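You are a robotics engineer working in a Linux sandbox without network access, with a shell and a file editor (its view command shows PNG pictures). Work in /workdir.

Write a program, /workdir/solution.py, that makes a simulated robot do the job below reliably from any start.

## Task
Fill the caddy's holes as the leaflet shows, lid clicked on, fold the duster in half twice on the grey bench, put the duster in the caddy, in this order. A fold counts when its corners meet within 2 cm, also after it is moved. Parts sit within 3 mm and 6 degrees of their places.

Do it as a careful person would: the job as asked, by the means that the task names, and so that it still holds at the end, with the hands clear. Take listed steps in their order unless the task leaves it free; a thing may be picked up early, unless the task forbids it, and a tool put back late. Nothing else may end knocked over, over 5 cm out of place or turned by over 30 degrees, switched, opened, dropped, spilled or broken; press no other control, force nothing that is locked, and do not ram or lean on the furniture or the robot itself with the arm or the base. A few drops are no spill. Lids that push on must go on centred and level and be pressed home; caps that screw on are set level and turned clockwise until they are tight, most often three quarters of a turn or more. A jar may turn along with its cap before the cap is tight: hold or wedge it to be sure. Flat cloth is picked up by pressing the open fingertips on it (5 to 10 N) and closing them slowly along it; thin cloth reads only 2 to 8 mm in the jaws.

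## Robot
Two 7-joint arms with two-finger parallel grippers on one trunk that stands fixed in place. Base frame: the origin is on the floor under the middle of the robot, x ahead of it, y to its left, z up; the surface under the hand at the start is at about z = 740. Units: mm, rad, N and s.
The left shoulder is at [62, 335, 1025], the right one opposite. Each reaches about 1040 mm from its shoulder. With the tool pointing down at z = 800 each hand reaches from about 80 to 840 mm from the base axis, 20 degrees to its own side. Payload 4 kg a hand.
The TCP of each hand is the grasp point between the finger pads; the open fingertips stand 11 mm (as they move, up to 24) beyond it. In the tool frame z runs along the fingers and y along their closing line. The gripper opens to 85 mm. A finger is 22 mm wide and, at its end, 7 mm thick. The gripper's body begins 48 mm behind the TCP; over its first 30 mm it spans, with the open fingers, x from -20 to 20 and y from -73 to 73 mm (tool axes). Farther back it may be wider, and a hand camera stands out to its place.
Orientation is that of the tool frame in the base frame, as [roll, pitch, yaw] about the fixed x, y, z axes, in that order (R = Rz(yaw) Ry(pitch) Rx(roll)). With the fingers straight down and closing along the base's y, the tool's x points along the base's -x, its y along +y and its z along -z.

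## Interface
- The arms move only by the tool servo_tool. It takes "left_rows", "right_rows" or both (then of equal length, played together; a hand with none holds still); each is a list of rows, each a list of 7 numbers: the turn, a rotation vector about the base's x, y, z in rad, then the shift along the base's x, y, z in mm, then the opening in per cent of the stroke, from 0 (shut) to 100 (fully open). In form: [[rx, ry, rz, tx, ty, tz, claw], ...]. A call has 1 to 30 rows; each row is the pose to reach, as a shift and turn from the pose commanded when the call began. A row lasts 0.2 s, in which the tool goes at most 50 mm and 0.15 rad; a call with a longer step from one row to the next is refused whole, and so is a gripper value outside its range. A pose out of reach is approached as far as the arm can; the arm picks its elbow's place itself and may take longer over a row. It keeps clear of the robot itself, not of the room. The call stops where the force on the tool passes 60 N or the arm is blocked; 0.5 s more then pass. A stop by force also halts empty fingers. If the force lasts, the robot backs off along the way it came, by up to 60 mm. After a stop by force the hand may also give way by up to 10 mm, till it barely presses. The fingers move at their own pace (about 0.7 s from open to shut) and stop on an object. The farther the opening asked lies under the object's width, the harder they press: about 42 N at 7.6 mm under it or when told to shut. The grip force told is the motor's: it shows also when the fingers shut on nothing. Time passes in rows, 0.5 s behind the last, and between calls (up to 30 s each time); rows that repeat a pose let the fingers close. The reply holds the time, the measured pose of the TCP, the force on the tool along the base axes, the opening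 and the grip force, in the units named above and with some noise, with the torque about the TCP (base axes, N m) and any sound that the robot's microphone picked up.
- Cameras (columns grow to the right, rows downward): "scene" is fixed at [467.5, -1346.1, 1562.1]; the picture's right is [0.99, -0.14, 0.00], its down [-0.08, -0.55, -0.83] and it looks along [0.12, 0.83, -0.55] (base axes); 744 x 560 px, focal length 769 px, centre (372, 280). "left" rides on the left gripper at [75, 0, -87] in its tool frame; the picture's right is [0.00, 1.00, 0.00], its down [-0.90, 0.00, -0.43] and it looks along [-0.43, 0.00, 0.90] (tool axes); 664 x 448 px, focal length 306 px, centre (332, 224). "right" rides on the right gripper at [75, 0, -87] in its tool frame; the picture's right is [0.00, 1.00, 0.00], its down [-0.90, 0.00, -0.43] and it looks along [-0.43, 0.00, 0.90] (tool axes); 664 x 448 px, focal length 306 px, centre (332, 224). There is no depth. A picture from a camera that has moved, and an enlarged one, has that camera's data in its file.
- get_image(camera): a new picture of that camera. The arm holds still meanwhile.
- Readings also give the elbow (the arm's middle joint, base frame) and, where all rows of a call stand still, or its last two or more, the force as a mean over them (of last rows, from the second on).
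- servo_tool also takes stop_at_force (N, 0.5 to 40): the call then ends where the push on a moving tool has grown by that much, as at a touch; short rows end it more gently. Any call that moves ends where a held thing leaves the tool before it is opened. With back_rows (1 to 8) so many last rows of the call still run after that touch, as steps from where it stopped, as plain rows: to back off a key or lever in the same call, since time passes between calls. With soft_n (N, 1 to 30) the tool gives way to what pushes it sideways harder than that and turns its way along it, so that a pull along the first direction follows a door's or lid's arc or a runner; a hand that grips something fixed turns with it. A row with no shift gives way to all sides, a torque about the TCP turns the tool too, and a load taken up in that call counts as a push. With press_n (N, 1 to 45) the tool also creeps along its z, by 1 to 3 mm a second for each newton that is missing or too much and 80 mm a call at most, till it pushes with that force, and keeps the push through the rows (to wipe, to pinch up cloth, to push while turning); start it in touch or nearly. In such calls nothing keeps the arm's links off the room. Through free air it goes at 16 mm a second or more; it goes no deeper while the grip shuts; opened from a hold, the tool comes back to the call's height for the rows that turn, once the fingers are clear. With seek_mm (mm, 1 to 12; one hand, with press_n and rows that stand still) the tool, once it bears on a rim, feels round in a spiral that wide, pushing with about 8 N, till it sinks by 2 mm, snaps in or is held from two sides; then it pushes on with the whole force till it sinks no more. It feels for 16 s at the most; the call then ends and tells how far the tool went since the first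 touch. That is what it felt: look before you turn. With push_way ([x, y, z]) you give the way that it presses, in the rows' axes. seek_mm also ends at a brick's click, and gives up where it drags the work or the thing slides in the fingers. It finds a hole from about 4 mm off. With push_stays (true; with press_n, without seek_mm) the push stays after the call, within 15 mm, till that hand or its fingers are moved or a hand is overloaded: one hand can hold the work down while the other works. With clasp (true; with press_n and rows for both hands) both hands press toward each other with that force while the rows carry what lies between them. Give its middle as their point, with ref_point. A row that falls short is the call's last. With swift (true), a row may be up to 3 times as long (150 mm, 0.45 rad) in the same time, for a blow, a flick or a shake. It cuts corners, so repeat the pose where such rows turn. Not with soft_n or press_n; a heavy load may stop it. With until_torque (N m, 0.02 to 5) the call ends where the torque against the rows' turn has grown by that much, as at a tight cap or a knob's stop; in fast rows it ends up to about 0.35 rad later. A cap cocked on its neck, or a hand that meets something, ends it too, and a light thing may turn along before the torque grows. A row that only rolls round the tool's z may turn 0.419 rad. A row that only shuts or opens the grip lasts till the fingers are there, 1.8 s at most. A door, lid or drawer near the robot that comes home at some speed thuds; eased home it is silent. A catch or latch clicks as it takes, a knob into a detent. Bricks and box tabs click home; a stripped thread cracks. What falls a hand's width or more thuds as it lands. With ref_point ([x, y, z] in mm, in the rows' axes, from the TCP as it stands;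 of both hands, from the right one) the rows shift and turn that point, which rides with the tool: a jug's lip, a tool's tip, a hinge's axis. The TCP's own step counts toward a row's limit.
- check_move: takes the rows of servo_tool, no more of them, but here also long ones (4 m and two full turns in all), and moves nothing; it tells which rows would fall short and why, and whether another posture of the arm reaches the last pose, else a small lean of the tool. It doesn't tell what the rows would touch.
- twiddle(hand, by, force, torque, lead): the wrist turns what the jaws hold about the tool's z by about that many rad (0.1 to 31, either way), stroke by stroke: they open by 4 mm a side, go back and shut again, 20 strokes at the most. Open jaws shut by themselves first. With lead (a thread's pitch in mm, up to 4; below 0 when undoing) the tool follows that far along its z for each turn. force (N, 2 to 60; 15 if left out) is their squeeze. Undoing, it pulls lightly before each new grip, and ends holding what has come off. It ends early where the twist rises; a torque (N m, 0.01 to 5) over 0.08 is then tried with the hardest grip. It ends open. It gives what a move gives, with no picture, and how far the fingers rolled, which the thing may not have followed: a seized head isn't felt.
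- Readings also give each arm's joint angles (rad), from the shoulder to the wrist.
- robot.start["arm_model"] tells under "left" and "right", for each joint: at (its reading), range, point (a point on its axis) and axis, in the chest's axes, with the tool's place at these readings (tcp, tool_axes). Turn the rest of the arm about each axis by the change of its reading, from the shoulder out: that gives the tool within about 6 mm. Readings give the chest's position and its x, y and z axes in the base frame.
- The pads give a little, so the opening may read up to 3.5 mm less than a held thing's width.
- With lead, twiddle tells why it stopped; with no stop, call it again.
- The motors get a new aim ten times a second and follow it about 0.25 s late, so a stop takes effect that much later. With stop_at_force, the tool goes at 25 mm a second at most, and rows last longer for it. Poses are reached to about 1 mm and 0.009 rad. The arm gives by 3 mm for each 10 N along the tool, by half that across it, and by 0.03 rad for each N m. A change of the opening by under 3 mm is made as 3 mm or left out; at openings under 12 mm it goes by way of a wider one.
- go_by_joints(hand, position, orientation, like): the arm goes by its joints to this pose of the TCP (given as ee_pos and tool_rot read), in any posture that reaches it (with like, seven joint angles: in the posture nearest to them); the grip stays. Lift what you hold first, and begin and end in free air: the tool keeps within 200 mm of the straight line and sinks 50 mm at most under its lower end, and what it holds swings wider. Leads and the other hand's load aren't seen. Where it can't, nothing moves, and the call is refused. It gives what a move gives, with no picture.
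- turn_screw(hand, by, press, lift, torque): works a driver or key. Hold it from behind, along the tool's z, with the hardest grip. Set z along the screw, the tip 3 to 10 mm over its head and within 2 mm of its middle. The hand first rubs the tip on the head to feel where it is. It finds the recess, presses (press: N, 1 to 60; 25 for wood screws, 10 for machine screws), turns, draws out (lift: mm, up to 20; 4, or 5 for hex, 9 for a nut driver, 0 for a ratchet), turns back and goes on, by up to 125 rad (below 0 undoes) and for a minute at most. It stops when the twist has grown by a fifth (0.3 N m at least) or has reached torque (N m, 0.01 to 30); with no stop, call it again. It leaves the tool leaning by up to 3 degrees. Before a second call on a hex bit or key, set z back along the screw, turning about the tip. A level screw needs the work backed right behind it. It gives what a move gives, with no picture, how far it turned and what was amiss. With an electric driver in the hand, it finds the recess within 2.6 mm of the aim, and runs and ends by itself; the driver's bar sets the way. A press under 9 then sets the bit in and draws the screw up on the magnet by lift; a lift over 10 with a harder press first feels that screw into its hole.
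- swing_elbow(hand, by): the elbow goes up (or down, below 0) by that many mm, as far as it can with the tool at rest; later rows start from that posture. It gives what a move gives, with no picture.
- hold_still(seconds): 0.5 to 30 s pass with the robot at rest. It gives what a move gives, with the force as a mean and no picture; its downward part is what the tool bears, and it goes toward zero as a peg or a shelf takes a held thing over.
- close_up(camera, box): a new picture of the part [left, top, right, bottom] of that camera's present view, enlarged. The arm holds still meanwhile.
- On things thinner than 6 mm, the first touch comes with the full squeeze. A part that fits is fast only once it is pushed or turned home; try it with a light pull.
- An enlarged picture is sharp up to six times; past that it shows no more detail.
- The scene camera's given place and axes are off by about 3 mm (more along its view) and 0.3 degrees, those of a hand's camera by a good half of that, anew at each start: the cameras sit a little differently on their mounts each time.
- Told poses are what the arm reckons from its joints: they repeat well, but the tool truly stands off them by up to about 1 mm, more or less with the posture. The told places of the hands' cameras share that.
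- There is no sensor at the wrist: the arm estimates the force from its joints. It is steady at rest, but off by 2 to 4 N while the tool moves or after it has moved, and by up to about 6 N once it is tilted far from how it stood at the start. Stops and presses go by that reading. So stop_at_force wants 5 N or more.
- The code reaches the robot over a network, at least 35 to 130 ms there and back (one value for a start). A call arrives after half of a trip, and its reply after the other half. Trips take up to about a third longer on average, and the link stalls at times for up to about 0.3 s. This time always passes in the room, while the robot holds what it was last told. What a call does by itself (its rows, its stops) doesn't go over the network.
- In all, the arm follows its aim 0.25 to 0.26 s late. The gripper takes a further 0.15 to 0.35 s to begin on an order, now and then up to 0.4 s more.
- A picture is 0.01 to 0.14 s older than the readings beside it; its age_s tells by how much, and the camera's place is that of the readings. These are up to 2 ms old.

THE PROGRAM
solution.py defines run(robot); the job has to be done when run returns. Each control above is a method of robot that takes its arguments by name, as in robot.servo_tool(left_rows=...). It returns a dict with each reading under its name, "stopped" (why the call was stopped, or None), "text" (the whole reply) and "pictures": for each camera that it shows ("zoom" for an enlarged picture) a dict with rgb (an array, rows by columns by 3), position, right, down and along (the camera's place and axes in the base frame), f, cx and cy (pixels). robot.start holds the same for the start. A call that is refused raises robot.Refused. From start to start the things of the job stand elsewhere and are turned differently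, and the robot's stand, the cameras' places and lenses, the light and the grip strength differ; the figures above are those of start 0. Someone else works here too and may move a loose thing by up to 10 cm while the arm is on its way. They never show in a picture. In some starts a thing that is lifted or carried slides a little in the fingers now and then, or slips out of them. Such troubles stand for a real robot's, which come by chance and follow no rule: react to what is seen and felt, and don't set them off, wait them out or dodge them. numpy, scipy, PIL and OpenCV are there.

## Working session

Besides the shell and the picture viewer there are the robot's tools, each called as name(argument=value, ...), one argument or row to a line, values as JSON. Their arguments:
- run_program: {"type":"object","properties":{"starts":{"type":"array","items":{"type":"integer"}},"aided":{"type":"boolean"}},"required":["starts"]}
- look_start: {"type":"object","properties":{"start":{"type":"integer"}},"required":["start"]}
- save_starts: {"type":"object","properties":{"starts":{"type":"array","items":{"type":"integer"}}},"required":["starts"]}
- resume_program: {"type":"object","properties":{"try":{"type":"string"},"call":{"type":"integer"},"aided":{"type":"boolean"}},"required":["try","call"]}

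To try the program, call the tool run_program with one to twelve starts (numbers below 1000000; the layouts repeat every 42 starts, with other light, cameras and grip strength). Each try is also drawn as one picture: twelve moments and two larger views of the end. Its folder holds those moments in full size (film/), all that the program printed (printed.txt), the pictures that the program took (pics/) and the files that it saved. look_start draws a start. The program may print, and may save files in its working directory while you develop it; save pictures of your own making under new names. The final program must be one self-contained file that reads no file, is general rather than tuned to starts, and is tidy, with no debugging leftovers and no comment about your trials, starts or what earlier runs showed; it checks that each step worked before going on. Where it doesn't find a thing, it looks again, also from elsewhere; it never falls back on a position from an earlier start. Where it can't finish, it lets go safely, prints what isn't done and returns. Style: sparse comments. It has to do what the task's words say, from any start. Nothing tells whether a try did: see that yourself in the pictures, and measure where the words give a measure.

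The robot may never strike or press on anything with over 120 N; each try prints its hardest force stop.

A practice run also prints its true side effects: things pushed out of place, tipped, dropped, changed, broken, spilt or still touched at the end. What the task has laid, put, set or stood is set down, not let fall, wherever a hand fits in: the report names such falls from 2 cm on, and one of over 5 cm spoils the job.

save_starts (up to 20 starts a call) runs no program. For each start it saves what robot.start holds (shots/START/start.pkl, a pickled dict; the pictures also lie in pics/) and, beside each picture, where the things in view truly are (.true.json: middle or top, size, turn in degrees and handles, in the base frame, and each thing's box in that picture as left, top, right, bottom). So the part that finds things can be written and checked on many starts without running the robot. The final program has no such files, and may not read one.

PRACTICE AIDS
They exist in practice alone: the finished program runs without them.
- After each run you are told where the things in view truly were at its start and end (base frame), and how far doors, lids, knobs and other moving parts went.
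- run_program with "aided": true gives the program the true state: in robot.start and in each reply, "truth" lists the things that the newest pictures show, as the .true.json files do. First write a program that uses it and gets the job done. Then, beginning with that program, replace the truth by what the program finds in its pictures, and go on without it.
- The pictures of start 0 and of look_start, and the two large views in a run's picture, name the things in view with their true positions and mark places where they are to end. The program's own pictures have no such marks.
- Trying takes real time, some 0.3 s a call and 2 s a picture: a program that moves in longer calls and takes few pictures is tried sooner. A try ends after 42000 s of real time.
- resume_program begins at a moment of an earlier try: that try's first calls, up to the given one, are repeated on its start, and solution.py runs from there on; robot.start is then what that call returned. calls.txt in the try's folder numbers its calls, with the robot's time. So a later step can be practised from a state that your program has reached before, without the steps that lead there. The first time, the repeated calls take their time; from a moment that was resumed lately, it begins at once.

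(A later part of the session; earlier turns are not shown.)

```bash
cd /workdir && cat src/b_vision.py src/c_world.py
```

```text
class View:
    """A picture with its camera. Its tones are log red/green, blue/green and brightness against the bench."""

    def __init__(self, picture, cast=None):
        self.rgb = np.ascontiguousarray(picture["rgb"], np.uint8)
        self.origin = np.array(picture["position"], float)
        self.frame = np.array([picture["right"], picture["down"], picture["along"]], float).T
        self.f = float(picture["f"])
        self.centre = np.array([picture["cx"], picture["cy"]], float) - 0.5
        self.size = np.array(self.rgb.shape[1::-1])
        self.open = np.ones(self.rgb.shape[:2], np.float32)
        self.log = np.log(self.rgb.astype(np.float32) + 8)
        self.tensors = {}
        self.balance(cast)

    def balance(self, cast, bench=None):
        red, green, blue = cv2.split(cv2.GaussianBlur(self.log, (0, 0), 0.8))
        tones = np.dstack([red - green, blue - green, green])
        low, high = bench or ((400, -600), (800, 500))
        pixels = np.dstack(np.meshgrid(np.arange(0, self.size[0], 6), np.arange(0, self.size[1], 6)))
        ground = self.on_level(pixels, BENCH_Z)[..., :2]
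        some = tones[::6, ::6]
        grey = np.all(np.abs(some[..., :2] - (0 if cast is None else cast)) < (0.14 if cast is None else 0.06), -1)
        grey &= some[..., 2] > 4.2
        chosen = grey & np.all((ground > low) & (ground < high), -1)
        if chosen.sum() < 100:
            chosen = grey if grey.sum() >= 100 else np.ones_like(grey)
        usual = np.median(some[chosen], 0)
        self.cast = usual[:2] if cast is None else cast
        self.tones = tones - np.float32([*self.cast, usual[2]])

    def ride(self, pos, axes, width, offset):
        """Corrects the place of a hand's camera and blanks out its own fingers."""
        self.origin = self.origin + axes @ offset
        half, tip = width / 2, fingertip(width)
        boxes = [((-12, 12), (half - 1, half + 10), (tip - 40, tip + 1)),
                 ((-12, 12), (half, half + 16), (tip - 45, tip - 6)),
                 ((-19, 19), (half + 2, half + 36), (tip - 62, tip - 37)),
                 ((-20, 20), (0, 75), (-70, -47))]
        for box, side in itertools.product(boxes, (1, -1)):
            self.blank(pos + (lattice(*box) * [1, side, 1]) @ axes.T)

    def blank(self, points):
        """Leaves out the part of the picture that a convex thing with these points covers."""
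        pixels = np.clip(self.project(points), -5000, 5000).astype(np.int32)
        self.open = cv2.fillConvexPoly(self.open.copy(), cv2.convexHull(pixels), 0.0)

    def without(self, things, heap=()):
        """This view with these things left out, and the yellow that reaches these places on the bench."""
        view = copy.copy(self)
        if len(heap):
            labels = cv2.connectedComponents(cv2.dilate(self.yellow().astype(np.uint8), np.ones((3, 3))))[1]
            pixels = self.project(np.c_[heap, np.full(len(heap), BENCH_Z + 14)])
            columns, rows = pixels[np.all((pixels > 0) & (pixels < self.size - 1), 1)].astype(int).T
            view.open = self.open * ~(np.isin(labels, labels[rows, columns]) & (labels > 0))
        for points in things:
            if np.all((points - self.origin) @ self.frame[:, 2] > 5):
                view.blank(points)
        return view

    def yellow(self):
        """Where the picture shows the duster."""
        red, blue, light = cv2.split(self.tones)
        sure = (blue < -0.6) & (red < 0.4) & (light > -0.9) & (self.open > 0)
        likely = (blue < -0.33 - 0.3 * np.maximum(red - 0.1, 0)) & (red < 0.42)
        count, labels = cv2.connectedComponents(likely.astype(np.uint8), connectivity=4)
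        votes = np.bincount(labels[sure], minlength=count)
        return likely & (votes > max(30, 0.03 * votes.max()))[labels]

    def project(self, points):
        local = (np.asarray(points) - self.origin) @ self.frame
        return self.f * local[..., :2] / np.maximum(local[..., 2:], 1e-3) + self.centre

    def rays(self, pixels):
        flat = (np.asarray(pixels, float) - self.centre) / self.f
        return np.concatenate([flat, np.ones_like(flat[..., :1])], -1) @ self.frame.T

    def on_level(self, pixels, z):
        rays = self.rays(pixels)
        return self.origin + rays * (z - self.origin[2]) / np.minimum(rays[..., 2:], -1e-3)

    def scale(self, point):
        """Pixels to a millimetre at this point."""
        return self.f / max((np.asarray(point) - self.origin) @ self.frame[:, 2], 30.0)

    def shows(self, points):
        return sample(self.open, self.project(points)) > 0.9

    def tensor(self, blur):
        step = max(0, round(2 * math.log2(max(blur, 0.1) / 0.8)))
        if step not in self.tensors:
            blur = 0.8 * 2 ** (step / 2)
            fine = max(0.7, blur / 2)
            smooth = cv2.GaussianBlur(self.log, (0, 0), fine)
            gx, gy = (cv2.Sobel(smooth, cv2.CV_32F, i, 1 - i, scale=0.125) for i in (1, 0))
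            products = np.dstack([(a * b).mean(2) for a, b in ((gx, gx), (gx, gy), (gy, gy))])
            self.tensors[step] = cv2.GaussianBlur(products, (0, 0), blur) * 9 * math.hypot(fine, 0.8) * blur
        return self.tensors[step]


def sample(image, pixels):
    flat = np.clip(np.reshape(pixels, (-1, 2)), -9, 9999).astype(np.float32)
    padded = np.resize(flat, (-(-len(flat) // 500), 500, 2))
    values = cv2.remap(image, padded, None, cv2.INTER_LINEAR).reshape(-1, *image.shape[2:])
    return values[:len(flat)].reshape(np.shape(pixels)[:-1] + image.shape[2:])


TONES = {
    "red": ((0.55, -0.35, -1.5), (1.0, 0.05, 0.0)),
    "white": ((-0.04, -0.07, 0.3), (0.05, 0.04, 1.5)),
    "pale": ((-0.03, -0.14, 0.0), (0.06, 0.03, 1.5)),
    "cream": ((-0.02, -0.25, 0.25), (0.1, -0.04, 1.5)),
    "blue": ((-1.2, 0.15, -1.5), (-0.1, 0.9, 0.1)),
    "bristle": ((0.05, -0.24, -1.4), (0.16, -0.07, 0.0)),
    "brass": ((0.1, -0.9, -1.2), (0.3, -0.4, 0.4)),
    "handle": ((0.19, -0.4, -1.5), (0.5, -0.1, -0.1)),
    "steel": ((-0.03, -0.13, -0.4), (0.06, 0.04, 1.5)),
    "tray": ((0.08, -0.33, -0.3), (0.19, -0.19, 0.7)),
    "block": ((0.14, -0.26, -0.7), (0.42, -0.03, 0.1)),
    "bench": ((-0.04, -0.03, -0.5), (0.02, 0.08, 0.25)),
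}


def likeness(tones, low, high):
    outside = np.maximum(np.maximum(low - tones, tones - high), 0) / np.float32([0.04, 0.04, 0.15])
    return np.exp(-0.5 * (outside ** 2).sum(-1))


class Shape:
    """The edges and coloured spots of a thing, in a frame at the middle of its foot."""

    def __init__(self, profile=()):
        self.profile = np.array(profile, float)
        self.edges = np.zeros((0, 4, 3))
        self.spots = np.zeros((0, 4, 3))

    def edge(self, points, tangents, face, other_face):
        rows = np.stack(np.broadcast_arrays(points, tangents, face, other_face), 1)
        self.edges = np.concatenate([self.edges, rows])
        return self

    def line(self, a, b, count, face=UP, other_face=UP):
        a, b = np.array(a, float), np.array(b, float)
        return self.edge(a + np.outer((np.arange(count) + 0.5) / count, b - a), unit(b - a), face, other_face)

    def frame(self, middle, half, z, count):
        corners = [at(np.add(middle, np.multiply(half, s)), z) for s in ((1, 1), (-1, 1), (-1, -1), (1, -1))]
        for k in range(4):
            self.line(corners[k - 1], corners[k], count)
        return self

    def ring(self, radius, z, count, end=0, middle=(0, 0)):
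        """A circle on the side of a round thing, or at its upper (1) or lower (-1) end."""
        out = np.array([at(way(a), 0) for a in (np.arange(count) + 0.5) * 2 * math.pi / count])
        return self.edge(at(middle, z) + radius * out, np.cross(UP, out), out, end * UP if end else out)

    def spot(self, tone, points, facing=UP):
        rows = np.stack(np.broadcast_arrays(np.atleast_2d(points), unit(facing), *TONES[tone]), 1)
        self.spots = np.concatenate([self.spots, rows])
        return self

    def above(self, z):
        """This shape without its edges under a height."""
        shape = copy.copy(self)
        shape.edges = self.edges[self.edges[:, 0, 2] > z]
        return shape

    def facing(self, view, origins, axes):
        """The camera's place in the thing's frame; a round thing is spun to face it."""
        eye = np.einsum("nij,ni->nj", axes, view.origin - origins)
        if not len(self.profile):
            return eye, axes
        spun = axes @ turn(np.outer(np.arctan2(eye[:, 1], eye[:, 0]), UP))
        return np.stack([np.hypot(eye[:, 0], eye[:, 1]), 0 * eye[:, 0], eye[:, 2]], 1), spun

    def covered(self, points, eye):
        """Whether the top of a round thing hides these points."""
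        if not len(self.profile):
            return np.zeros(points.shape[:2], bool)
        radius, top = self.profile[-1]
        sight = eye[:, None] - points
        share = (top - points[..., 2]) / np.maximum(sight[..., 2], 1e-3)
        crossing = points[..., :2] + share[..., None] * sight[..., :2]
        return (points[..., 2] < top - 12) & ((crossing ** 2).sum(-1) < (radius - 0.3) ** 2)

    def outline(self, view, origins, axes, every=1):
        eye, axes = self.facing(view, origins, axes)
        points, tangents, face, other_face = self.edges[::every].transpose(1, 0, 2)
        seen = np.maximum(eye @ face.T - (points * face).sum(1), eye @ other_face.T - (points * other_face).sum(1)) > 0
        points, tangents = (np.broadcast_to(a, (len(eye),) + a.shape) for a in (points, tangents))
        if len(self.profile) and self.profile[-1, 1] > 20:
            z = np.repeat(np.arange(4, self.profile[-1, 1] - 2, 6 * every), 2)
            radius = np.interp(z, self.profile[:, 1], self.profile[:, 0])
            angle = np.arccos(np.minimum(radius / np.maximum(eye[:, :1], 1e-3), 1)) * np.resize([1, -1], len(z))
            sides = np.stack(np.broadcast_arrays(radius * np.cos(angle), radius * np.sin(angle), z), -1)
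            points = np.concatenate([points, sides], 1)
            tangents = np.concatenate([tangents, np.broadcast_to(UP, sides.shape)], 1)
            seen = np.concatenate([seen, eye[:, :1] > radius + 0.1 * np.abs(eye[:, 2:])], 1)
        back = axes.transpose(0, 2, 1)
        return origins[:, None] + points @ back, tangents @ back, seen & ~self.covered(points, eye)

    def edge_votes(self, view, origins, axes, blur, every=1):
        points, tangents, seen = self.outline(view, origins, axes, every)
        pixels = view.project(points)
        dx, dy = np.moveaxis(view.project(points + tangents) - pixels, -1, 0)
        xx, xy, yy = np.moveaxis(sample(view.tensor(blur * view.scale(origins.mean(0))), pixels), -1, 0)
        crosswise = np.maximum(xx * dy * dy - 2 * xy * dx * dy + yy * dx * dx, 0) / (dx * dx + dy * dy + 1e-9)
        strength = np.maximum(np.sqrt(crosswise) - np.sqrt(np.maximum(xx + yy - crosswise, 0)), 0)
        weight = seen * sample(view.open, pixels)
        return (weight * strength / (strength + 0.15)).mean(1), weight.mean(1)

    def tone_votes(self, view, origins, axes):
        eye, axes = self.facing(view, origins, axes)
        points, facing, low, high = self.spots.transpose(1, 0, 2)
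        seen = eye @ facing.T - (points * facing).sum(1) > 0.2 * np.linalg.norm(eye, axis=1, keepdims=True)
        points = np.broadcast_to(points, (len(eye),) + points.shape)
        pixels = view.project(origins[:, None] + points @ axes.transpose(0, 2, 1))
        weight = (seen & ~self.covered(points, eye)) * sample(view.open, pixels)
        return (weight * likeness(sample(view.tones, pixels), low, high)).mean(1), weight.mean(1)

    def tone_score(self, views, origins, axes):
        votes, weight = np.sum([self.tone_votes(view, origins, axes) for view in views], 0)
        return votes / np.maximum(weight, 0.25)

    def edge_score(self, views, origins, axes, blur, every=1):
        votes, weight = np.sum([self.edge_votes(view, origins, axes, blur, every) for view in views], 0)
        return votes / np.maximum(weight, 0.2)

    def score(self, views, origins, axes, blur, every=1):
        return self.edge_score(views, origins, axes, blur, every) * (0.2 + 0.8 * self.tone_score(views, origins, axes))


def standing(z=BENCH_Z, rest=np.eye(3), pivot=(0, 0, 0)):
    """Makes rows of x, y and yaw into poses of a thing with its pivot at height z, a number or a function of rows."""
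    def poses(rows):
        axes = turn(np.outer(rows[:, 2], UP)) @ rest
        heights = z(rows) if callable(z) else np.full(len(rows), z)
        return np.c_[rows[:, :2], heights] - axes @ np.asarray(pivot, float), axes
    return poses


def lattice(*ranges):
    return np.stack(np.meshgrid(*ranges, indexing="ij"), -1).reshape(-1, len(ranges)).astype(float)


def refine(shape, views, poses, row, units, coarse, fine=0.5):
    """Climbs to the best pose near row, in steps and with a blur that shrink from coarse to fine."""
    near = [0, -0.5, 0.5, -1, 1, -1.7, 1.7][:{1: 7, 2: 7, 3: 5}.get(np.count_nonzero(units), 3)]
    moves = lattice(*[np.array(near) * u if u else [0] for u in units])
    row, step = np.array(row, float), float(coarse)
    for _ in range(60):
        judge = shape.score if step > 2.5 else shape.edge_score
        index = int(np.argmax(judge(views, *poses(row + 1.5 * step * moves), max(step, fine))))
        row = row + 1.5 * step * moves[index]
        if index == 0:
            step /= 2
            if step < fine / 10:
                break
    return row, float(shape.score(views, *poses(row[None]), fine)[0])


def search(shape, views, poses, rows, units, coarse, fine=0.5, tries=3):
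    """The best pose among and between these rows, and its score."""
    def in_chunks(function, some):
        return np.concatenate([function(*poses(c)) for c in np.array_split(some, len(some) // 4000 + 1)])

    tones = in_chunks(lambda *pose: shape.tone_score(views, *pose), rows)
    rows = rows[tones >= 0.7 * tones.max() - 0.05] if tones.max() > 0.15 else rows[:1]
    if len(rows) > 1500:
        rows = rows[np.argsort(-in_chunks(lambda *pose: shape.score(views, *pose, coarse, 4), rows))[:1500]]
    scores = in_chunks(lambda *pose: shape.score(views, *pose, coarse), rows)
    found = []
    while len(rows) and len(found) < tries:
        row = rows[np.argmax(scores)]
        found.append(refine(shape, views, poses, row, units, coarse, fine))
        apart = np.linalg.norm(rows[:, :2] - row[:2], axis=1) > 4 * coarse
        rows, scores = rows[apart], scores[apart]
    return max(found, key=lambda pair: pair[1])


PAD_BIAS = np.array([-0.1, 0.0, -0.2])
FRONT = (1, 0, 0)
BENCH_HALF = np.array([360.0, 620.0])
BLOCK_TOP, CADDY_FLOOR, TRAY_TOP = BENCH_Z + 22, BENCH_Z + 6, BENCH_Z + 34
TRAY_MIDDLE = np.array([0.0, 42.0])
HOLES = {"can": np.array([-74.0, -113.0]), "stick": np.array([-8.0, -113.0]),
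         "bar": np.array([43.0, -113.0]), "brush": np.array([90.0, -113.0])}


def bar_shape():
    shape = Shape().spot("red", [(x, y, 62) for x in (-7, 7) for y in (-7, 7)])
    for k in range(4):
        out, side = at(way(k * math.pi / 2), 0), at(way((k + 1) * math.pi / 2), 0)
< truncated lines 294-495 >
...distance(self, points):
        u, v = into(self.leaflet, points)
        height = points[..., 2] - BENCH_Z
        return box_distance(np.abs(u) - 214, np.max([0.5 * height - 0.866 * (v + 104), height - 270, v - 100], 0))

    def room_on_bench(self, points):
        """How far these places on the bench are from its edges, the caddy and the leaflet."""
        u, v = into(self.caddy, points)
        p, q = into(self.leaflet, points)
        return np.min([self.bench_margin(points), box_distance(np.abs(u) - 113, np.abs(v) - 155),
                       box_distance(np.abs(p) - 214, np.maximum(-104 - q, q - 400))], 0)

    def arm_balls(self, hand):
        rig = self.rig
        return np.r_[placed(hand_balls(rig.width(hand)), rig.pos(hand), rig.axes(hand)), forearm_balls(hand, rig.joints(hand))]

    def clearance(self, balls, skip=(), others=None):
        """The least distance from these balls to anything but the bench, the duster and the skipped things."""
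        points, radii = balls[:, :3], balls[:, 3]
        u, v = into(self.bench, points)
        distances = [self.leaflet_distance(points), BENCH_HALF[0] + 50 - u, BENCH_HALF[1] + 180 - v]
        if "caddy" not in skip and self.caddy is not None:
            distances.append(self.caddy_distance(points))
        for name, (origin, axes) in self.parts.items():
            if name not in skip:
                radius, height = SIZES[name]
                x, y, z = ((points - origin) @ axes).T
                distances.append(box_distance(np.hypot(x, y) - radius, np.abs(z - height / 2) - height / 2))
        if others is not None:
            distances.append((np.linalg.norm(points[:, None] - others[:, :3], axis=2) - others[:, 3]).min(1) - 25)
        return float((np.min(distances, 0) - radii).min())

    def heap_distance(self, balls):
        if not len(self.heap):
            return 999.0
        level = np.linalg.norm(balls[:, None, :2] - self.heap, axis=2).min(1)
        return float((box_distance(level - 4, balls[:, 2] - BENCH_Z - 60) - balls[:, 3]).min())

    def route(self, hand, pos, axes, balls, loaded):
        """The fault and the waypoints of the best way to a pose; a load stays low, over the bench and beside the duster."""
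        rig = self.rig
        start, others = rig.pos(hand), self.arm_balls(OTHER[hand])

        def room(pose):
            now = placed(balls, *pose)
            return min(self.clearance(now, others=others), self.heap_distance(now) + 10)

        def ease(joints):
            return min(self.clearance(forearm_balls(hand, joints), others=others) - 10, 60 * (1.25 - joint_strain(joints)))

        def footing(pose):
            below = at(pose[0] + 20 * pose[1][:, 2], BENCH_Z)
            return min(self.bench_margin(below), self.heap_distance(np.array([[*below, 0]])))

        ends = (start, rig.axes(hand)), (pos, axes)
        wanted = min(12.0 if loaded else 18.0, min(map(room, ends)) - 1)
        sure, easy = min(40.0, min(map(footing, ends)) - 1), min(0.0, ease(rig.joints(hand)) - 3)
        halfway, half_turned = next(rig.legs(hand, [(pos, axes)]))[0](0.5)
        outward = unit((halfway - SHOULDER[hand])[:2])
        upright = tool_axes(split_axes(half_turned)[0])
        best = math.inf, None
        for height, (radius, turned) in itertools.product(
                (0, 860, 915, 970, 1050), ((0, None), (520, half_turned), (400, half_turned), (630, half_turned), (520, upright))):
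            goals = [(at(start, height), None)] * bool(height > start[2] + 5)
            if radius:
                goals.append((at(SHOULDER[hand][:2] + radius * outward, max(height, halfway[2])), turned))
            goals += [(at(pos, height), axes)] * bool(height > pos[2] + 5) + [(pos, axes)]
            poses = rig.poses_along(hand, goals)
            fault = max(0, wanted - min(map(room, poses)))
            if loaded:
                fault += max(0, sure - min(map(footing, poses))) / 20
            if fault < best[0] - 0.1:
                fault += max(0, easy - min(map(ease, rehearse(hand, rig.joints(hand), poses))))
            if fault < best[0] - 0.1:
                best = fault, goals
            if fault < 0.1:
                break
        return best

    def travel(self, hand, pos, axes, claw=None, load=None):
        """Brings a hand through free air to a pose; load is balls in its tool frame."""
        rig = self.rig
        loaded = load is not None
        balls = np.concatenate([hand_balls(max(rig.width(hand), claw or 0))] + [load] * loaded)
        if rig.is_at(hand, pos, axes, 1.0) and claw in (None, rig.claw[hand]):
            return
        for attempt in range(3):
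            if attempt == 2 and not loaded:
                self.unwind(hand)
            self.straighten(hand, 40 if attempt == 0 else 2)
            fault, goals = self.route(hand, pos, axes, balls, loaded)
            if fault > 4:
                note("ROUTE fault", hand, attempt, float(fault), pos, rig.joints(hand))
            if fault > (4, 8, 16)[attempt]:
                continue
            held = rig.width(hand)
            rig.follow({hand: goals}, {hand: claw}, 140 if loaded else 185)
            if loaded and rig.width(hand) < (held - 2.5 if held > 10 else 0.5):
                raise Failed("the load left the fingers")
            if rig.is_at(hand, pos, axes):
                return
        raise Failed(f"the {hand} hand did not reach its place")

    def straighten(self, hand, sag):
        """Brings an arm's elbow back up if it has sunk by more than sag."""
        rig = self.rig
        top = chain(hand, plain_posture(hand, rig.pos(hand), rig.axes(hand)))[0][3, 2]
        sunk = top - chain(hand, rig.joints(hand))[0][3, 2]
        if sunk > sag:
            with contextlib.suppress(Failed):
                rig.call("swing_elbow", hand=hand, by=float(sunk))

    def unwind(self, hand):
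        """Lifts an empty hand well clear and brings its arm back into the plain posture."""
        rig, pos, home = self.rig, self.rig.pos(hand), np.array([460.0, 310.0 * SIDE[hand], 1060.0])
        rig.follow({hand: [(at(pos, max(pos[2], 890)), None), (at((2 * pos + home) / 3, 1020), None)]})
        with contextlib.suppress(Failed):
            rig.unwind(hand, home, tool_axes(0.0))

    def park(self, hand):
        if norm(self.rig.pos(hand) - PARK[hand][0]) > 10:
            self.travel(hand, *PARK[hand], claw=STROKE)

    def viewpoint(self, hand, point, height, unlike, slant):
        """A pose from which a hand's camera looks down on a point at a slant, away from the given camera places."""
        outward = bearing(point - SHOULDER[hand])
        now = split_axes(self.rig.axes(hand))[0]
        others, balls = self.arm_balls(OTHER[hand]), hand_balls(STROKE)
        best = None
        for swing, pitch, scale in itertools.product(np.arange(-2.4, 2.5, 0.4), (-0.25, 0, 0.2, 0.45, 0.7), (1, 0.75)):
            axes = tool_axes(outward + swing, pitch)
            sight = axes @ CAMERA_AXES @ [0, -0.27, 1]
            camera = point + sight * scale * height / sight[2]
            pos = camera - axes @ CAMERA_AT
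            effort = strain(hand, pos, axes)
            cost = effort + 20 * max(effort - 0.9, 0) + (4 + 20 * norm(slant)) * norm(sight[:2] - slant) ** 2 + 3 * (1 - scale)
            cost += 0.2 * abs(wrap(outward + swing - now)) + sum(max(0, 3 - norm(camera - u) / 50) for u in unlike)
            if best is None or cost < best[0]:
                cost += max(0, 25 - self.clearance(placed(balls, pos, axes), others=others))
            if best is None or cost < best[0]:
                best = cost, pos, axes
        return best[1:]

    def overlook(self, point, height=420.0, unlike=(), slant=(0, 0)):
        point = at(point, BENCH_Z)
        hand = nearer_hand(point)
        if abs(self.rig.pos(OTHER[hand])[1] - point[1]) < 330:
            self.park(OTHER[hand])
        self.travel(hand, *self.viewpoint(hand, point, height, unlike, slant), claw=STROKE)
        return self.picture(hand)

    def picture(self, camera):
        view = self.rig.look(camera)
        view.balance(self.rig.cast.get(camera), self.bench_box())
        corners = lattice(*[(-0.9, 0.9)] * 3)
        balls = np.concatenate([self.arm_balls(hand) for hand in HANDS if hand != camera])
        return view.without([ball[:3] + ball[3] * corners for ball in balls])

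    def bench_box(self):
        return self.bench[:2] - BENCH_HALF, self.bench[:2] + [60, BENCH_HALF[1]]

    def survey(self):
        """Finds the bench, the leaflet and the caddy, and returns views of the bench."""
        rig = self.rig
        first = [rig.view_of(camera, rig.robot.start["pictures"][camera]) for camera in HANDS]
        views = []
        for x, y in ((530, 330), (560, 170), (500, 450)):
            rig.follow({hand: [(at((x, y * SIDE[hand]), 1075), tool_axes(0.0, 0.15))] for hand in HANDS})
            views += [rig.look(hand) for hand in HANDS]
            wide = first + views + [rig.look("scene")]
            if self.find_furniture(wide[:-1], wide[-1]):
                break
        else:
            raise Failed("the bench and the leaflet were not found")
        for view in wide:
            view.balance(None, self.bench_box())
        for hand, view in zip(HANDS, views[-2:]):
            rig.cast[hand] = view.cast
            rig.mount[hand] = mount_offset([view, rig.peer(hand, rig.pos(hand), 45)], rig.width(hand))
        rig.cast["scene"] = wide[-1].cast
        views += [self.overlook(self.bench[:2] + [-170, y]) for y in (380, -40)]
        if not self.find_caddy(wide + views[-2:]):
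            self.seek_caddy()
        self.find_heap(views)
        return views

    def find_furniture(self, hand_views, scene_view):
        views = hand_views + [scene_view]
        rows = lattice(np.arange(450, 1000, 7), np.arange(-550, 550, 7), [0])
        x = search(bench_shape(), views, standing(), rows, (1, 1, 0), 5, 2)[0][0]
        rows = lattice([x], np.arange(-550, 550, 1.5), [0])
        ends = np.prod([bench_end_shape(side).score(hand_views, *standing()(rows), 2.5) for side in (1, -1)], 0) ** 0.5
        self.bench, bench_score = refine(bench_shape(), views, standing(), rows[ends.argmax()], (1, 1, 0.001), 3, 2)
        rows = lattice(np.arange(0, 320, 20), np.arange(-440, 440, 20), np.arange(-2.17, -0.9, 0.12)) + self.bench
        self.leaflet, leaflet_score = search(leaflet_shape(), views, standing(), rows, (1, 1, 0.005), 10, 2)
        note("furniture", self.bench, bench_score, ends.max(), self.leaflet, leaflet_score)
        return min(bench_score, ends.max()) > 0.25 and leaflet_score > 0.28

    def find_caddy(self, views):
        rows = lattice(np.arange(-270, 220, 16), np.arange(-540, 540, 16), np.arange(0, 6.28, 0.175)) + self.bench
        found, score = search(caddy_shape(), views, standing(), rows, (1, 1, 0.008), 8, 1.5)
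        note("caddy", found, score)
        if score > 0.35:
            self.set_caddy(found)
        return score > 0.35

    def seek_caddy(self):
        places = [self.bench[:2] + [-120, y] for y in (-330, -100, 150, 400)]
        for place in places if self.caddy is None else [self.caddy[:2]] + places:
            if self.find_caddy([self.overlook(place)]):
                return
        raise Failed("the caddy was not found")

    def set_caddy(self, frame):
        """Takes the caddy's new place, with the parts that are in it."""
        for name, (origin, axes) in self.parts.items():
            u, v = into(self.caddy, origin)
            if abs(u) < 113 and abs(v) < 155:
                self.parts[name] = out_of(frame, [u, v, origin[2]]), turn((frame[2] - self.caddy[2]) * UP) @ axes
        self.caddy = np.array(frame[:3])

    def find_heap(self, views):
        places = out_of(self.bench, lattice(np.arange(-380, 300, 6), np.arange(-640, 640, 6), [BENCH_Z + 14]))
        seen = sum(view.shows(places).astype(int) for view in views)
        yellow = sum(sample(view.yellow() * view.open, view.project(places)) for view in views)
        self.heap = places[(yellow > 0.6 * seen) & (seen > 0), :2]

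    def hulls(self, but=None):
        """Points round the leaflet and round each known part."""
        board = [leaflet_point(x, rise) for x in (-218, 218) for rise in (-0.03, 1.02)] + [(218, 104, 0), (-218, 104, 0)]
        parts = [part_hull(name, *pose) for name, pose in self.parts.items() if name != but]
        return [out_of(self.leaflet, np.add(board, BENCH_Z * UP))] + parts

    def spot_part(self, name, views, places, lying=False):
        """The score and the pose of the best match of a part at or between these places."""
        yaws = np.arange(0, 6.28, 0.314) if lying else (0, 0.52, 1.05) if name == "bar" else (0,)
        rows = np.concatenate([np.c_[places[:, :2], np.full(len(places), yaw)] for yaw in yaws])
        poses, spin = resting(name, self.ground, lying), 0.04 if lying else 0.07 * (name == "bar")
        row, score = search(SHAPES[name], [view.without(self.hulls(name), self.heap) for view in views], poses, rows, (1, 1, spin), 3, 1.2)
        note("spot", name, lying, row, score)
        return score, pose_of(poses, row)

    def find_parts(self, views):
        places = out_of(self.bench, lattice(np.arange(-345, 260, 4), np.arange(-605, 605, 4)))
        places = places[self.room_on_bench(places) > 5]
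        views = [view.without([out_of(self.caddy, lattice((-115, 115), (-157, 157), (BENCH_Z, TRAY_TOP)))]) for view in views]
        for name in ("bar", "can", "stick", "lid", "brush"):
            score, pose = self.spot_part(name, views, places)
            if score > 0.33:
                self.parts[name] = pose

    def seek_part(self, name, near, empty):
        """Looks for a part, standing or lying, first near a place and then all over, but not at the empty spots."""
        middles = [self.bench[:2] + [x, y] for x in (-200, 20) for y in (0, 380, -380)]
        for middle in middles if near is None else [near[:2]] + middles:
            with contextlib.suppress(Failed):
                views = [self.overlook(middle, 360)]
                views.append(self.overlook(middle, 360, [views[0].origin]))
                places = at(middle, BENCH_Z + 15) + lattice(np.arange(-220, 221, 4), np.arange(-240, 241, 4), [0])
                pixels = np.array([view.project(places) for view in views])
                inside = np.all((pixels > 35) & (pixels < views[0].size - 35), 2).any(0) & (self.bench_margin(places) > 8)
                for spot in empty:
                    inside &= np.linalg.norm(places[:, :2] - spot, axis=1) > 14
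                rests = (False,) if name == "lid" else (False, True)
                score, pose = max((self.spot_part(name, views, places[inside], lying) for lying in rests), key=lambda match: match[0])
                if score > 0.33:
                    self.parts[name] = pose
                    return
        raise Failed(f"the {name} was not found")
```

```bash
cd /workdir && sed -n 285,386p src/b_vision.py; sed -n 1,112p src/c_world.py
```

```text
TRAY_MIDDLE = np.array([0.0, 42.0])
HOLES = {"can": np.array([-74.0, -113.0]), "stick": np.array([-8.0, -113.0]),
         "bar": np.array([43.0, -113.0]), "brush": np.array([90.0, -113.0])}


def bar_shape():
    shape = Shape().spot("red", [(x, y, 62) for x in (-7, 7) for y in (-7, 7)])
    for k in range(4):
        out, side = at(way(k * math.pi / 2), 0), at(way((k + 1) * math.pi / 2), 0)
        shape.line(11.7 * out - 10 * side + 61.7 * UP, 11.7 * out + 10 * side + 61.7 * UP, 5, out, UP)
        shape.line(11.7 * out - 10 * side + 0.3 * UP, 11.7 * out + 10 * side + 0.3 * UP, 4, out, -UP)
        shape.line(11.7 * (out + side), 11.7 * (out + side) + 62 * UP, 7, out, side)
        shape.spot("red", [12 * out + z * UP for z in (8, 30, 52)], out)
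    return shape


def block_shape(holes=tuple(HOLES)):
    shape = Shape().spot("block", [(x, y, 22) for x in (-106, -36, 18, 68, 106) for y in (-145, -95)])
    shape.line((-113, -155, 22), (113, -155, 22), 16)
    for x in (-113, 113):
        shape.line((x, -155, 22), (x, -78, 22), 7)
    for name, radius, count in (("can", 27, 28), ("stick", 14, 20), ("brush", 9, 20)):
        if name in holes:
            shape.ring(radius, 22, count, 1, HOLES[name])
    return shape.frame(HOLES["bar"], (13, 13), 22, 6) if "bar" in holes else shape


def caddy_shape():
    shape = block_shape().frame(TRAY_MIDDLE, (113, 113), 34, 12).frame(TRAY_MIDDLE, (105, 105), 34, 8)
    return shape.spot("tray", [(x, 42 + y, 6) for x in (-75, 0, 75) for y in (-75, 0, 75)])


def leaflet_point(x, rise):
    return np.array([x, -96 + 153 * rise, 5 + 259 * rise])


def leaflet_shape():
    shape, face = Shape(), unit([0, -259, 153])
    corners = [leaflet_point(*c) for c in ((-210, 0), (210, 0), (210, 1), (-210, 1))]
    for k in range(4):
        shape.line(corners[k - 1], corners[k], 14, face, face)
    return shape.spot("white", [leaflet_point(x, r) for x in (-195, -100, 0, 100, 195) for r in (0.05, 0.45, 0.93)], face)


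def bench_shape():
    x, y = BENCH_HALF
    shape = Shape().line((-x, -y, 0), (-x, y, 0), 50).line((-x, y, 0), (x / 2, y, 0), 25)
    shape.line((-x, -y, 0), (x / 2, -y, 0), 25)
    return shape.spot("bench", [(u, v, 0) for u in (15 - x, 120 - x, 0) for v in np.linspace(15 - y, y - 15, 7)])


def bench_end_shape(side):
    x, y = BENCH_HALF
    shape = Shape().line((-x, side * (y - 3), 0), (x / 2, side * (y - 3), 0), 25)
    return shape.spot("bench", lattice(np.arange(20 - x, 0, 40), [side * (y - 20)], [0]))


SHAPES = {
    "can": Shape([(26, 0), (26, 33), (25.2, 34), (25.2, 42)]).ring(25, 42, 40, 1).ring(26, 0.5, 16, -1)
    .spot("cream", [(-8, 0, 38), (10, 0, 38), (0, 14, 38), (0, -14, 38)])
    .spot("blue", [(26, 0, 15), (26, 0, 28), (22.5, 13, 22), (22.5, -13, 22), (26, 0, 5)], FRONT)
    .spot("steel", [(25, 0, 38)], FRONT),
    "lid": Shape([(27, 0), (26.5, 11)]).ring(26, 10.3, 40, 1).ring(27, 1, 40, -1)
    .spot("steel", [(0, 0, 11), (18, 0, 11), (-18, 0, 11), (0, 18, 11), (0, -18, 11)]),
    "stick": Shape([(13, 0), (13, 56)]).ring(12.6, 55.5, 28, 1).ring(12.8, 0.5, 16, -1)
    .spot("white", [(6, 0, 56), (-6, 6, 56), (-6, -6, 56)]).spot("pale", [(13, 0, z) for z in (18, 32, 46)], FRONT),
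    "bar": bar_shape(),
    "brush": Shape([(8, 0), (8, 18), (10, 32), (10, 46), (8, 51), (8, 58), (12.2, 80)]).ring(12.1, 80, 28, 1)
    .ring(7.3, 0.6, 14, -1).ring(8.3, 50, 12).spot("bristle", [(5, 0, 80), (-4, 4, 80), (-4, -4, 80)])
    .spot("handle", [(9, 0, 26), (10, 0, 40)], FRONT).spot("brass", [(8, y, 54) for y in (-3, 0, 3)], FRONT)
    .spot("bristle", [(9.5, 0, 66), (11, 0, 74)], FRONT),
}
PARTS = tuple(SHAPES)


def pad_shape(width):
    """The outline of the finger pads in the tool frame, as the hand's own camera sees it."""
    shape, tip = Shape(), fingertip(width)
    for y in (width / 2, -width / 2):
        out = math.copysign(1, y)
        shape.line((10, y + 1.5 * out, tip - 2.7), (10, y + 6 * out, tip - 2.7), 12, FRONT, FRONT)
        shape.line((11, y + 6.3 * out, tip - 14), (11, y + 6.3 * out, tip - 6), 8, FRONT, FRONT)
        shape.line((-11, y, tip - 30), (-11, y, tip - 7), 12, FRONT, FRONT)
        shape.line((-5, y, tip), (5, y, tip), 12, FRONT, FRONT)
    return shape


def mount_offset(views, width):
    """Where a hand's camera truly sits against its told place, from the sight of its fingers."""
    shape, shift = pad_shape(width), np.zeros(3)
    views = [copy.copy(view) for view in views]
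    for view in views:
        view.open = np.ones_like(view.open)
    for step, reach in ((1.0, 6), (0.3, 4), (0.08, 4)):
        shifts = shift + step * lattice(*[np.arange(-reach, reach + 1)] * 3)
        votes = 0
        for view in views:
            axes = view.frame @ CAMERA_AXES.T
            origins = view.origin - (CAMERA_AT + shifts) @ axes.T
            votes += shape.edge_votes(view, origins, np.broadcast_to(axes, (len(shifts), 3, 3)), max(0.6 * step, 0.25))[0]
        shift = shifts[np.argmax(votes)]
    return shift - PAD_BIAS
SIZES = {"can": (26.0, 42.0), "lid": (27.0, 11.0), "stick": (13.0, 56.0), "bar": (16.0, 62.0), "brush": (12.0, 83.0)}
# For each part: its width in the jaws, the height on it that is gripped, and how far the fingertips pass that.
GRIPS = {"can": (52.0, 30.0, 8.5), "lid": (53.5, 6.5, 4.2), "stick": (26.0, 40.0, 14.0),
         "bar": (24.0, 43.0, 15.0), "brush": (20.0, 39.0, 14.0)}
PARK = {hand: (np.array([385.0, 510.0 * SIDE[hand], 950.0]), tool_axes(0.0)) for hand in HANDS}


def nearer_hand(point):
    return "left" if point[1] > 0 else "right"


def hand_balls(width):
    """Balls (x, y, z, radius) that fill a hand, in its tool frame; the first sixteen are the pads."""
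    half, tip = width / 2, fingertip(width)
    finger = [(x, half + 3, tip - z, 5) for x in (-6, 6) for z in (5, 14, 23, 32)]
    links = [(0, half + 7, tip - 26, 9), (0, 46, -78, 21), (0, 15, -68, 20), (55, 28, -148, 24)]
    links += [ball for x in (-6, 6) for ball in ((x, half + 18, tip - 50, 14), (x, half / 2 + 36, -56, 15))]
    body = [(80, 0, -97, 23), (-42, 0, -95, 24), (0, 0, -310, 56)] + [(0, 0, -z, 43) for z in range(118, 300, 32)]
    mirrored = [[(x, y * side, z, r) for x, y, z, r in balls for side in (1, -1)] for balls in (finger, links)]
    return np.array(mirrored[0] + mirrored[1] + body, float)


def placed(balls, pos, axes):
    return np.c_[pos + balls[:, :3] @ axes.T, balls[:, 3]]


def forearm_balls(hand, joints):
    points = chain(hand, joints)[0]
    return np.c_[np.linspace(points[5], points[3], 6), np.linspace(55, 70, 6)]


def box_distance(*overhangs):
    overhangs = np.stack(np.broadcast_arrays(*overhangs))
    return np.linalg.norm(np.maximum(overhangs, 0), axis=0) + np.minimum(overhangs.max(0), 0)


def into(frame, points):
    """The two level coordinates of points in a frame given as x, y and yaw."""
    off = np.asarray(points)[..., :2] - frame[:2]
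    return off @ way(frame[2]), off @ across(way(frame[2]))


def out_of(frame, points):
    points = np.array(points, float)
    points[..., :2] = frame[:2] + points[..., :2] @ np.array([way(frame[2]), across(way(frame[2]))])
    return points


def part_hull(name, origin, axes, margin=2.0):
    radius, height = SIZES[name]
    return origin + np.array([at((radius + margin) * way(a), z) for a in np.arange(0, 6.28, 0.4)
                              for z in (-margin, height + margin)]) @ axes.T


def part_balls(name, origin, axes):
    radius, height = SIZES[name]
    if name in ("can", "lid"):
        balls = [(*(radius - 5) * way(a), z, 5) for a in np.arange(0, 6.28, 0.785) for z in (5, height - 5)]
    else:
        balls = [(0, 0, z, radius) for z in np.linspace(radius, height - radius, 4)]
    return placed(np.array(balls, float), origin, axes)


def is_lying(axes):
    return abs(axes[2, 2]) < 0.5


def resting(name, ground, lying):
    """Makes rows of x, y and yaw into poses of a part that stands, or lies with its top towards yaw."""
    width, height, _ = GRIPS[name]
    if lying:
        return standing(lambda rows: ground(rows) + width / 2, turn([0, math.pi / 2, 0]), height * UP)
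    return standing(ground)


def pose_of(poses, row):
    origins, axes = poses(np.array([row], float))
    return origins[0], axes[0]


def row_of(name, origin, axes):
    return at(origin + GRIPS[name][1] * axes[:, 2], bearing(axes[:, 2 if is_lying(axes) else 0]))


class Workplace:
    """What stands where, and how the hands get about among it."""

    def __init__(self, rig):
        self.rig = rig
        self.bench = self.caddy = self.leaflet = None
        self.parts = {}
        self.heap = np.zeros((0, 2))

    def bench_margin(self, points):
        u, v = into(self.bench, points)
        return np.minimum(BENCH_HALF[0] - np.abs(u), BENCH_HALF[1] - np.abs(v))

    def ground(self, points):
        """The height that a thing at these places rests on."""
        u, v = into(self.caddy, points)
        return np.where((np.abs(u) < 113) & (np.abs(v) < 155), np.where(v < -71, BLOCK_TOP, CADDY_FLOOR), BENCH_Z)

    def caddy_distance(self, points):
        u, v = into(self.caddy, points)
        tray = np.maximum(np.abs(u), np.abs(v - TRAY_MIDDLE[1]))
        return np.minimum(box_distance(np.abs(u) - 113, np.abs(v + 113) - 42, points[..., 2] - BLOCK_TOP),
                          box_distance(np.abs(tray - 109) - 4, points[..., 2] - TRAY_TOP))

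    def leaflet_distance(self, points):
        u, v = into(self.leaflet, points)
        height = points[..., 2] - BENCH_Z
        return box_distance(np.abs(u) - 214, np.max([0.5 * height - 0.866 * (v + 104), height - 270, v - 100], 0))
```

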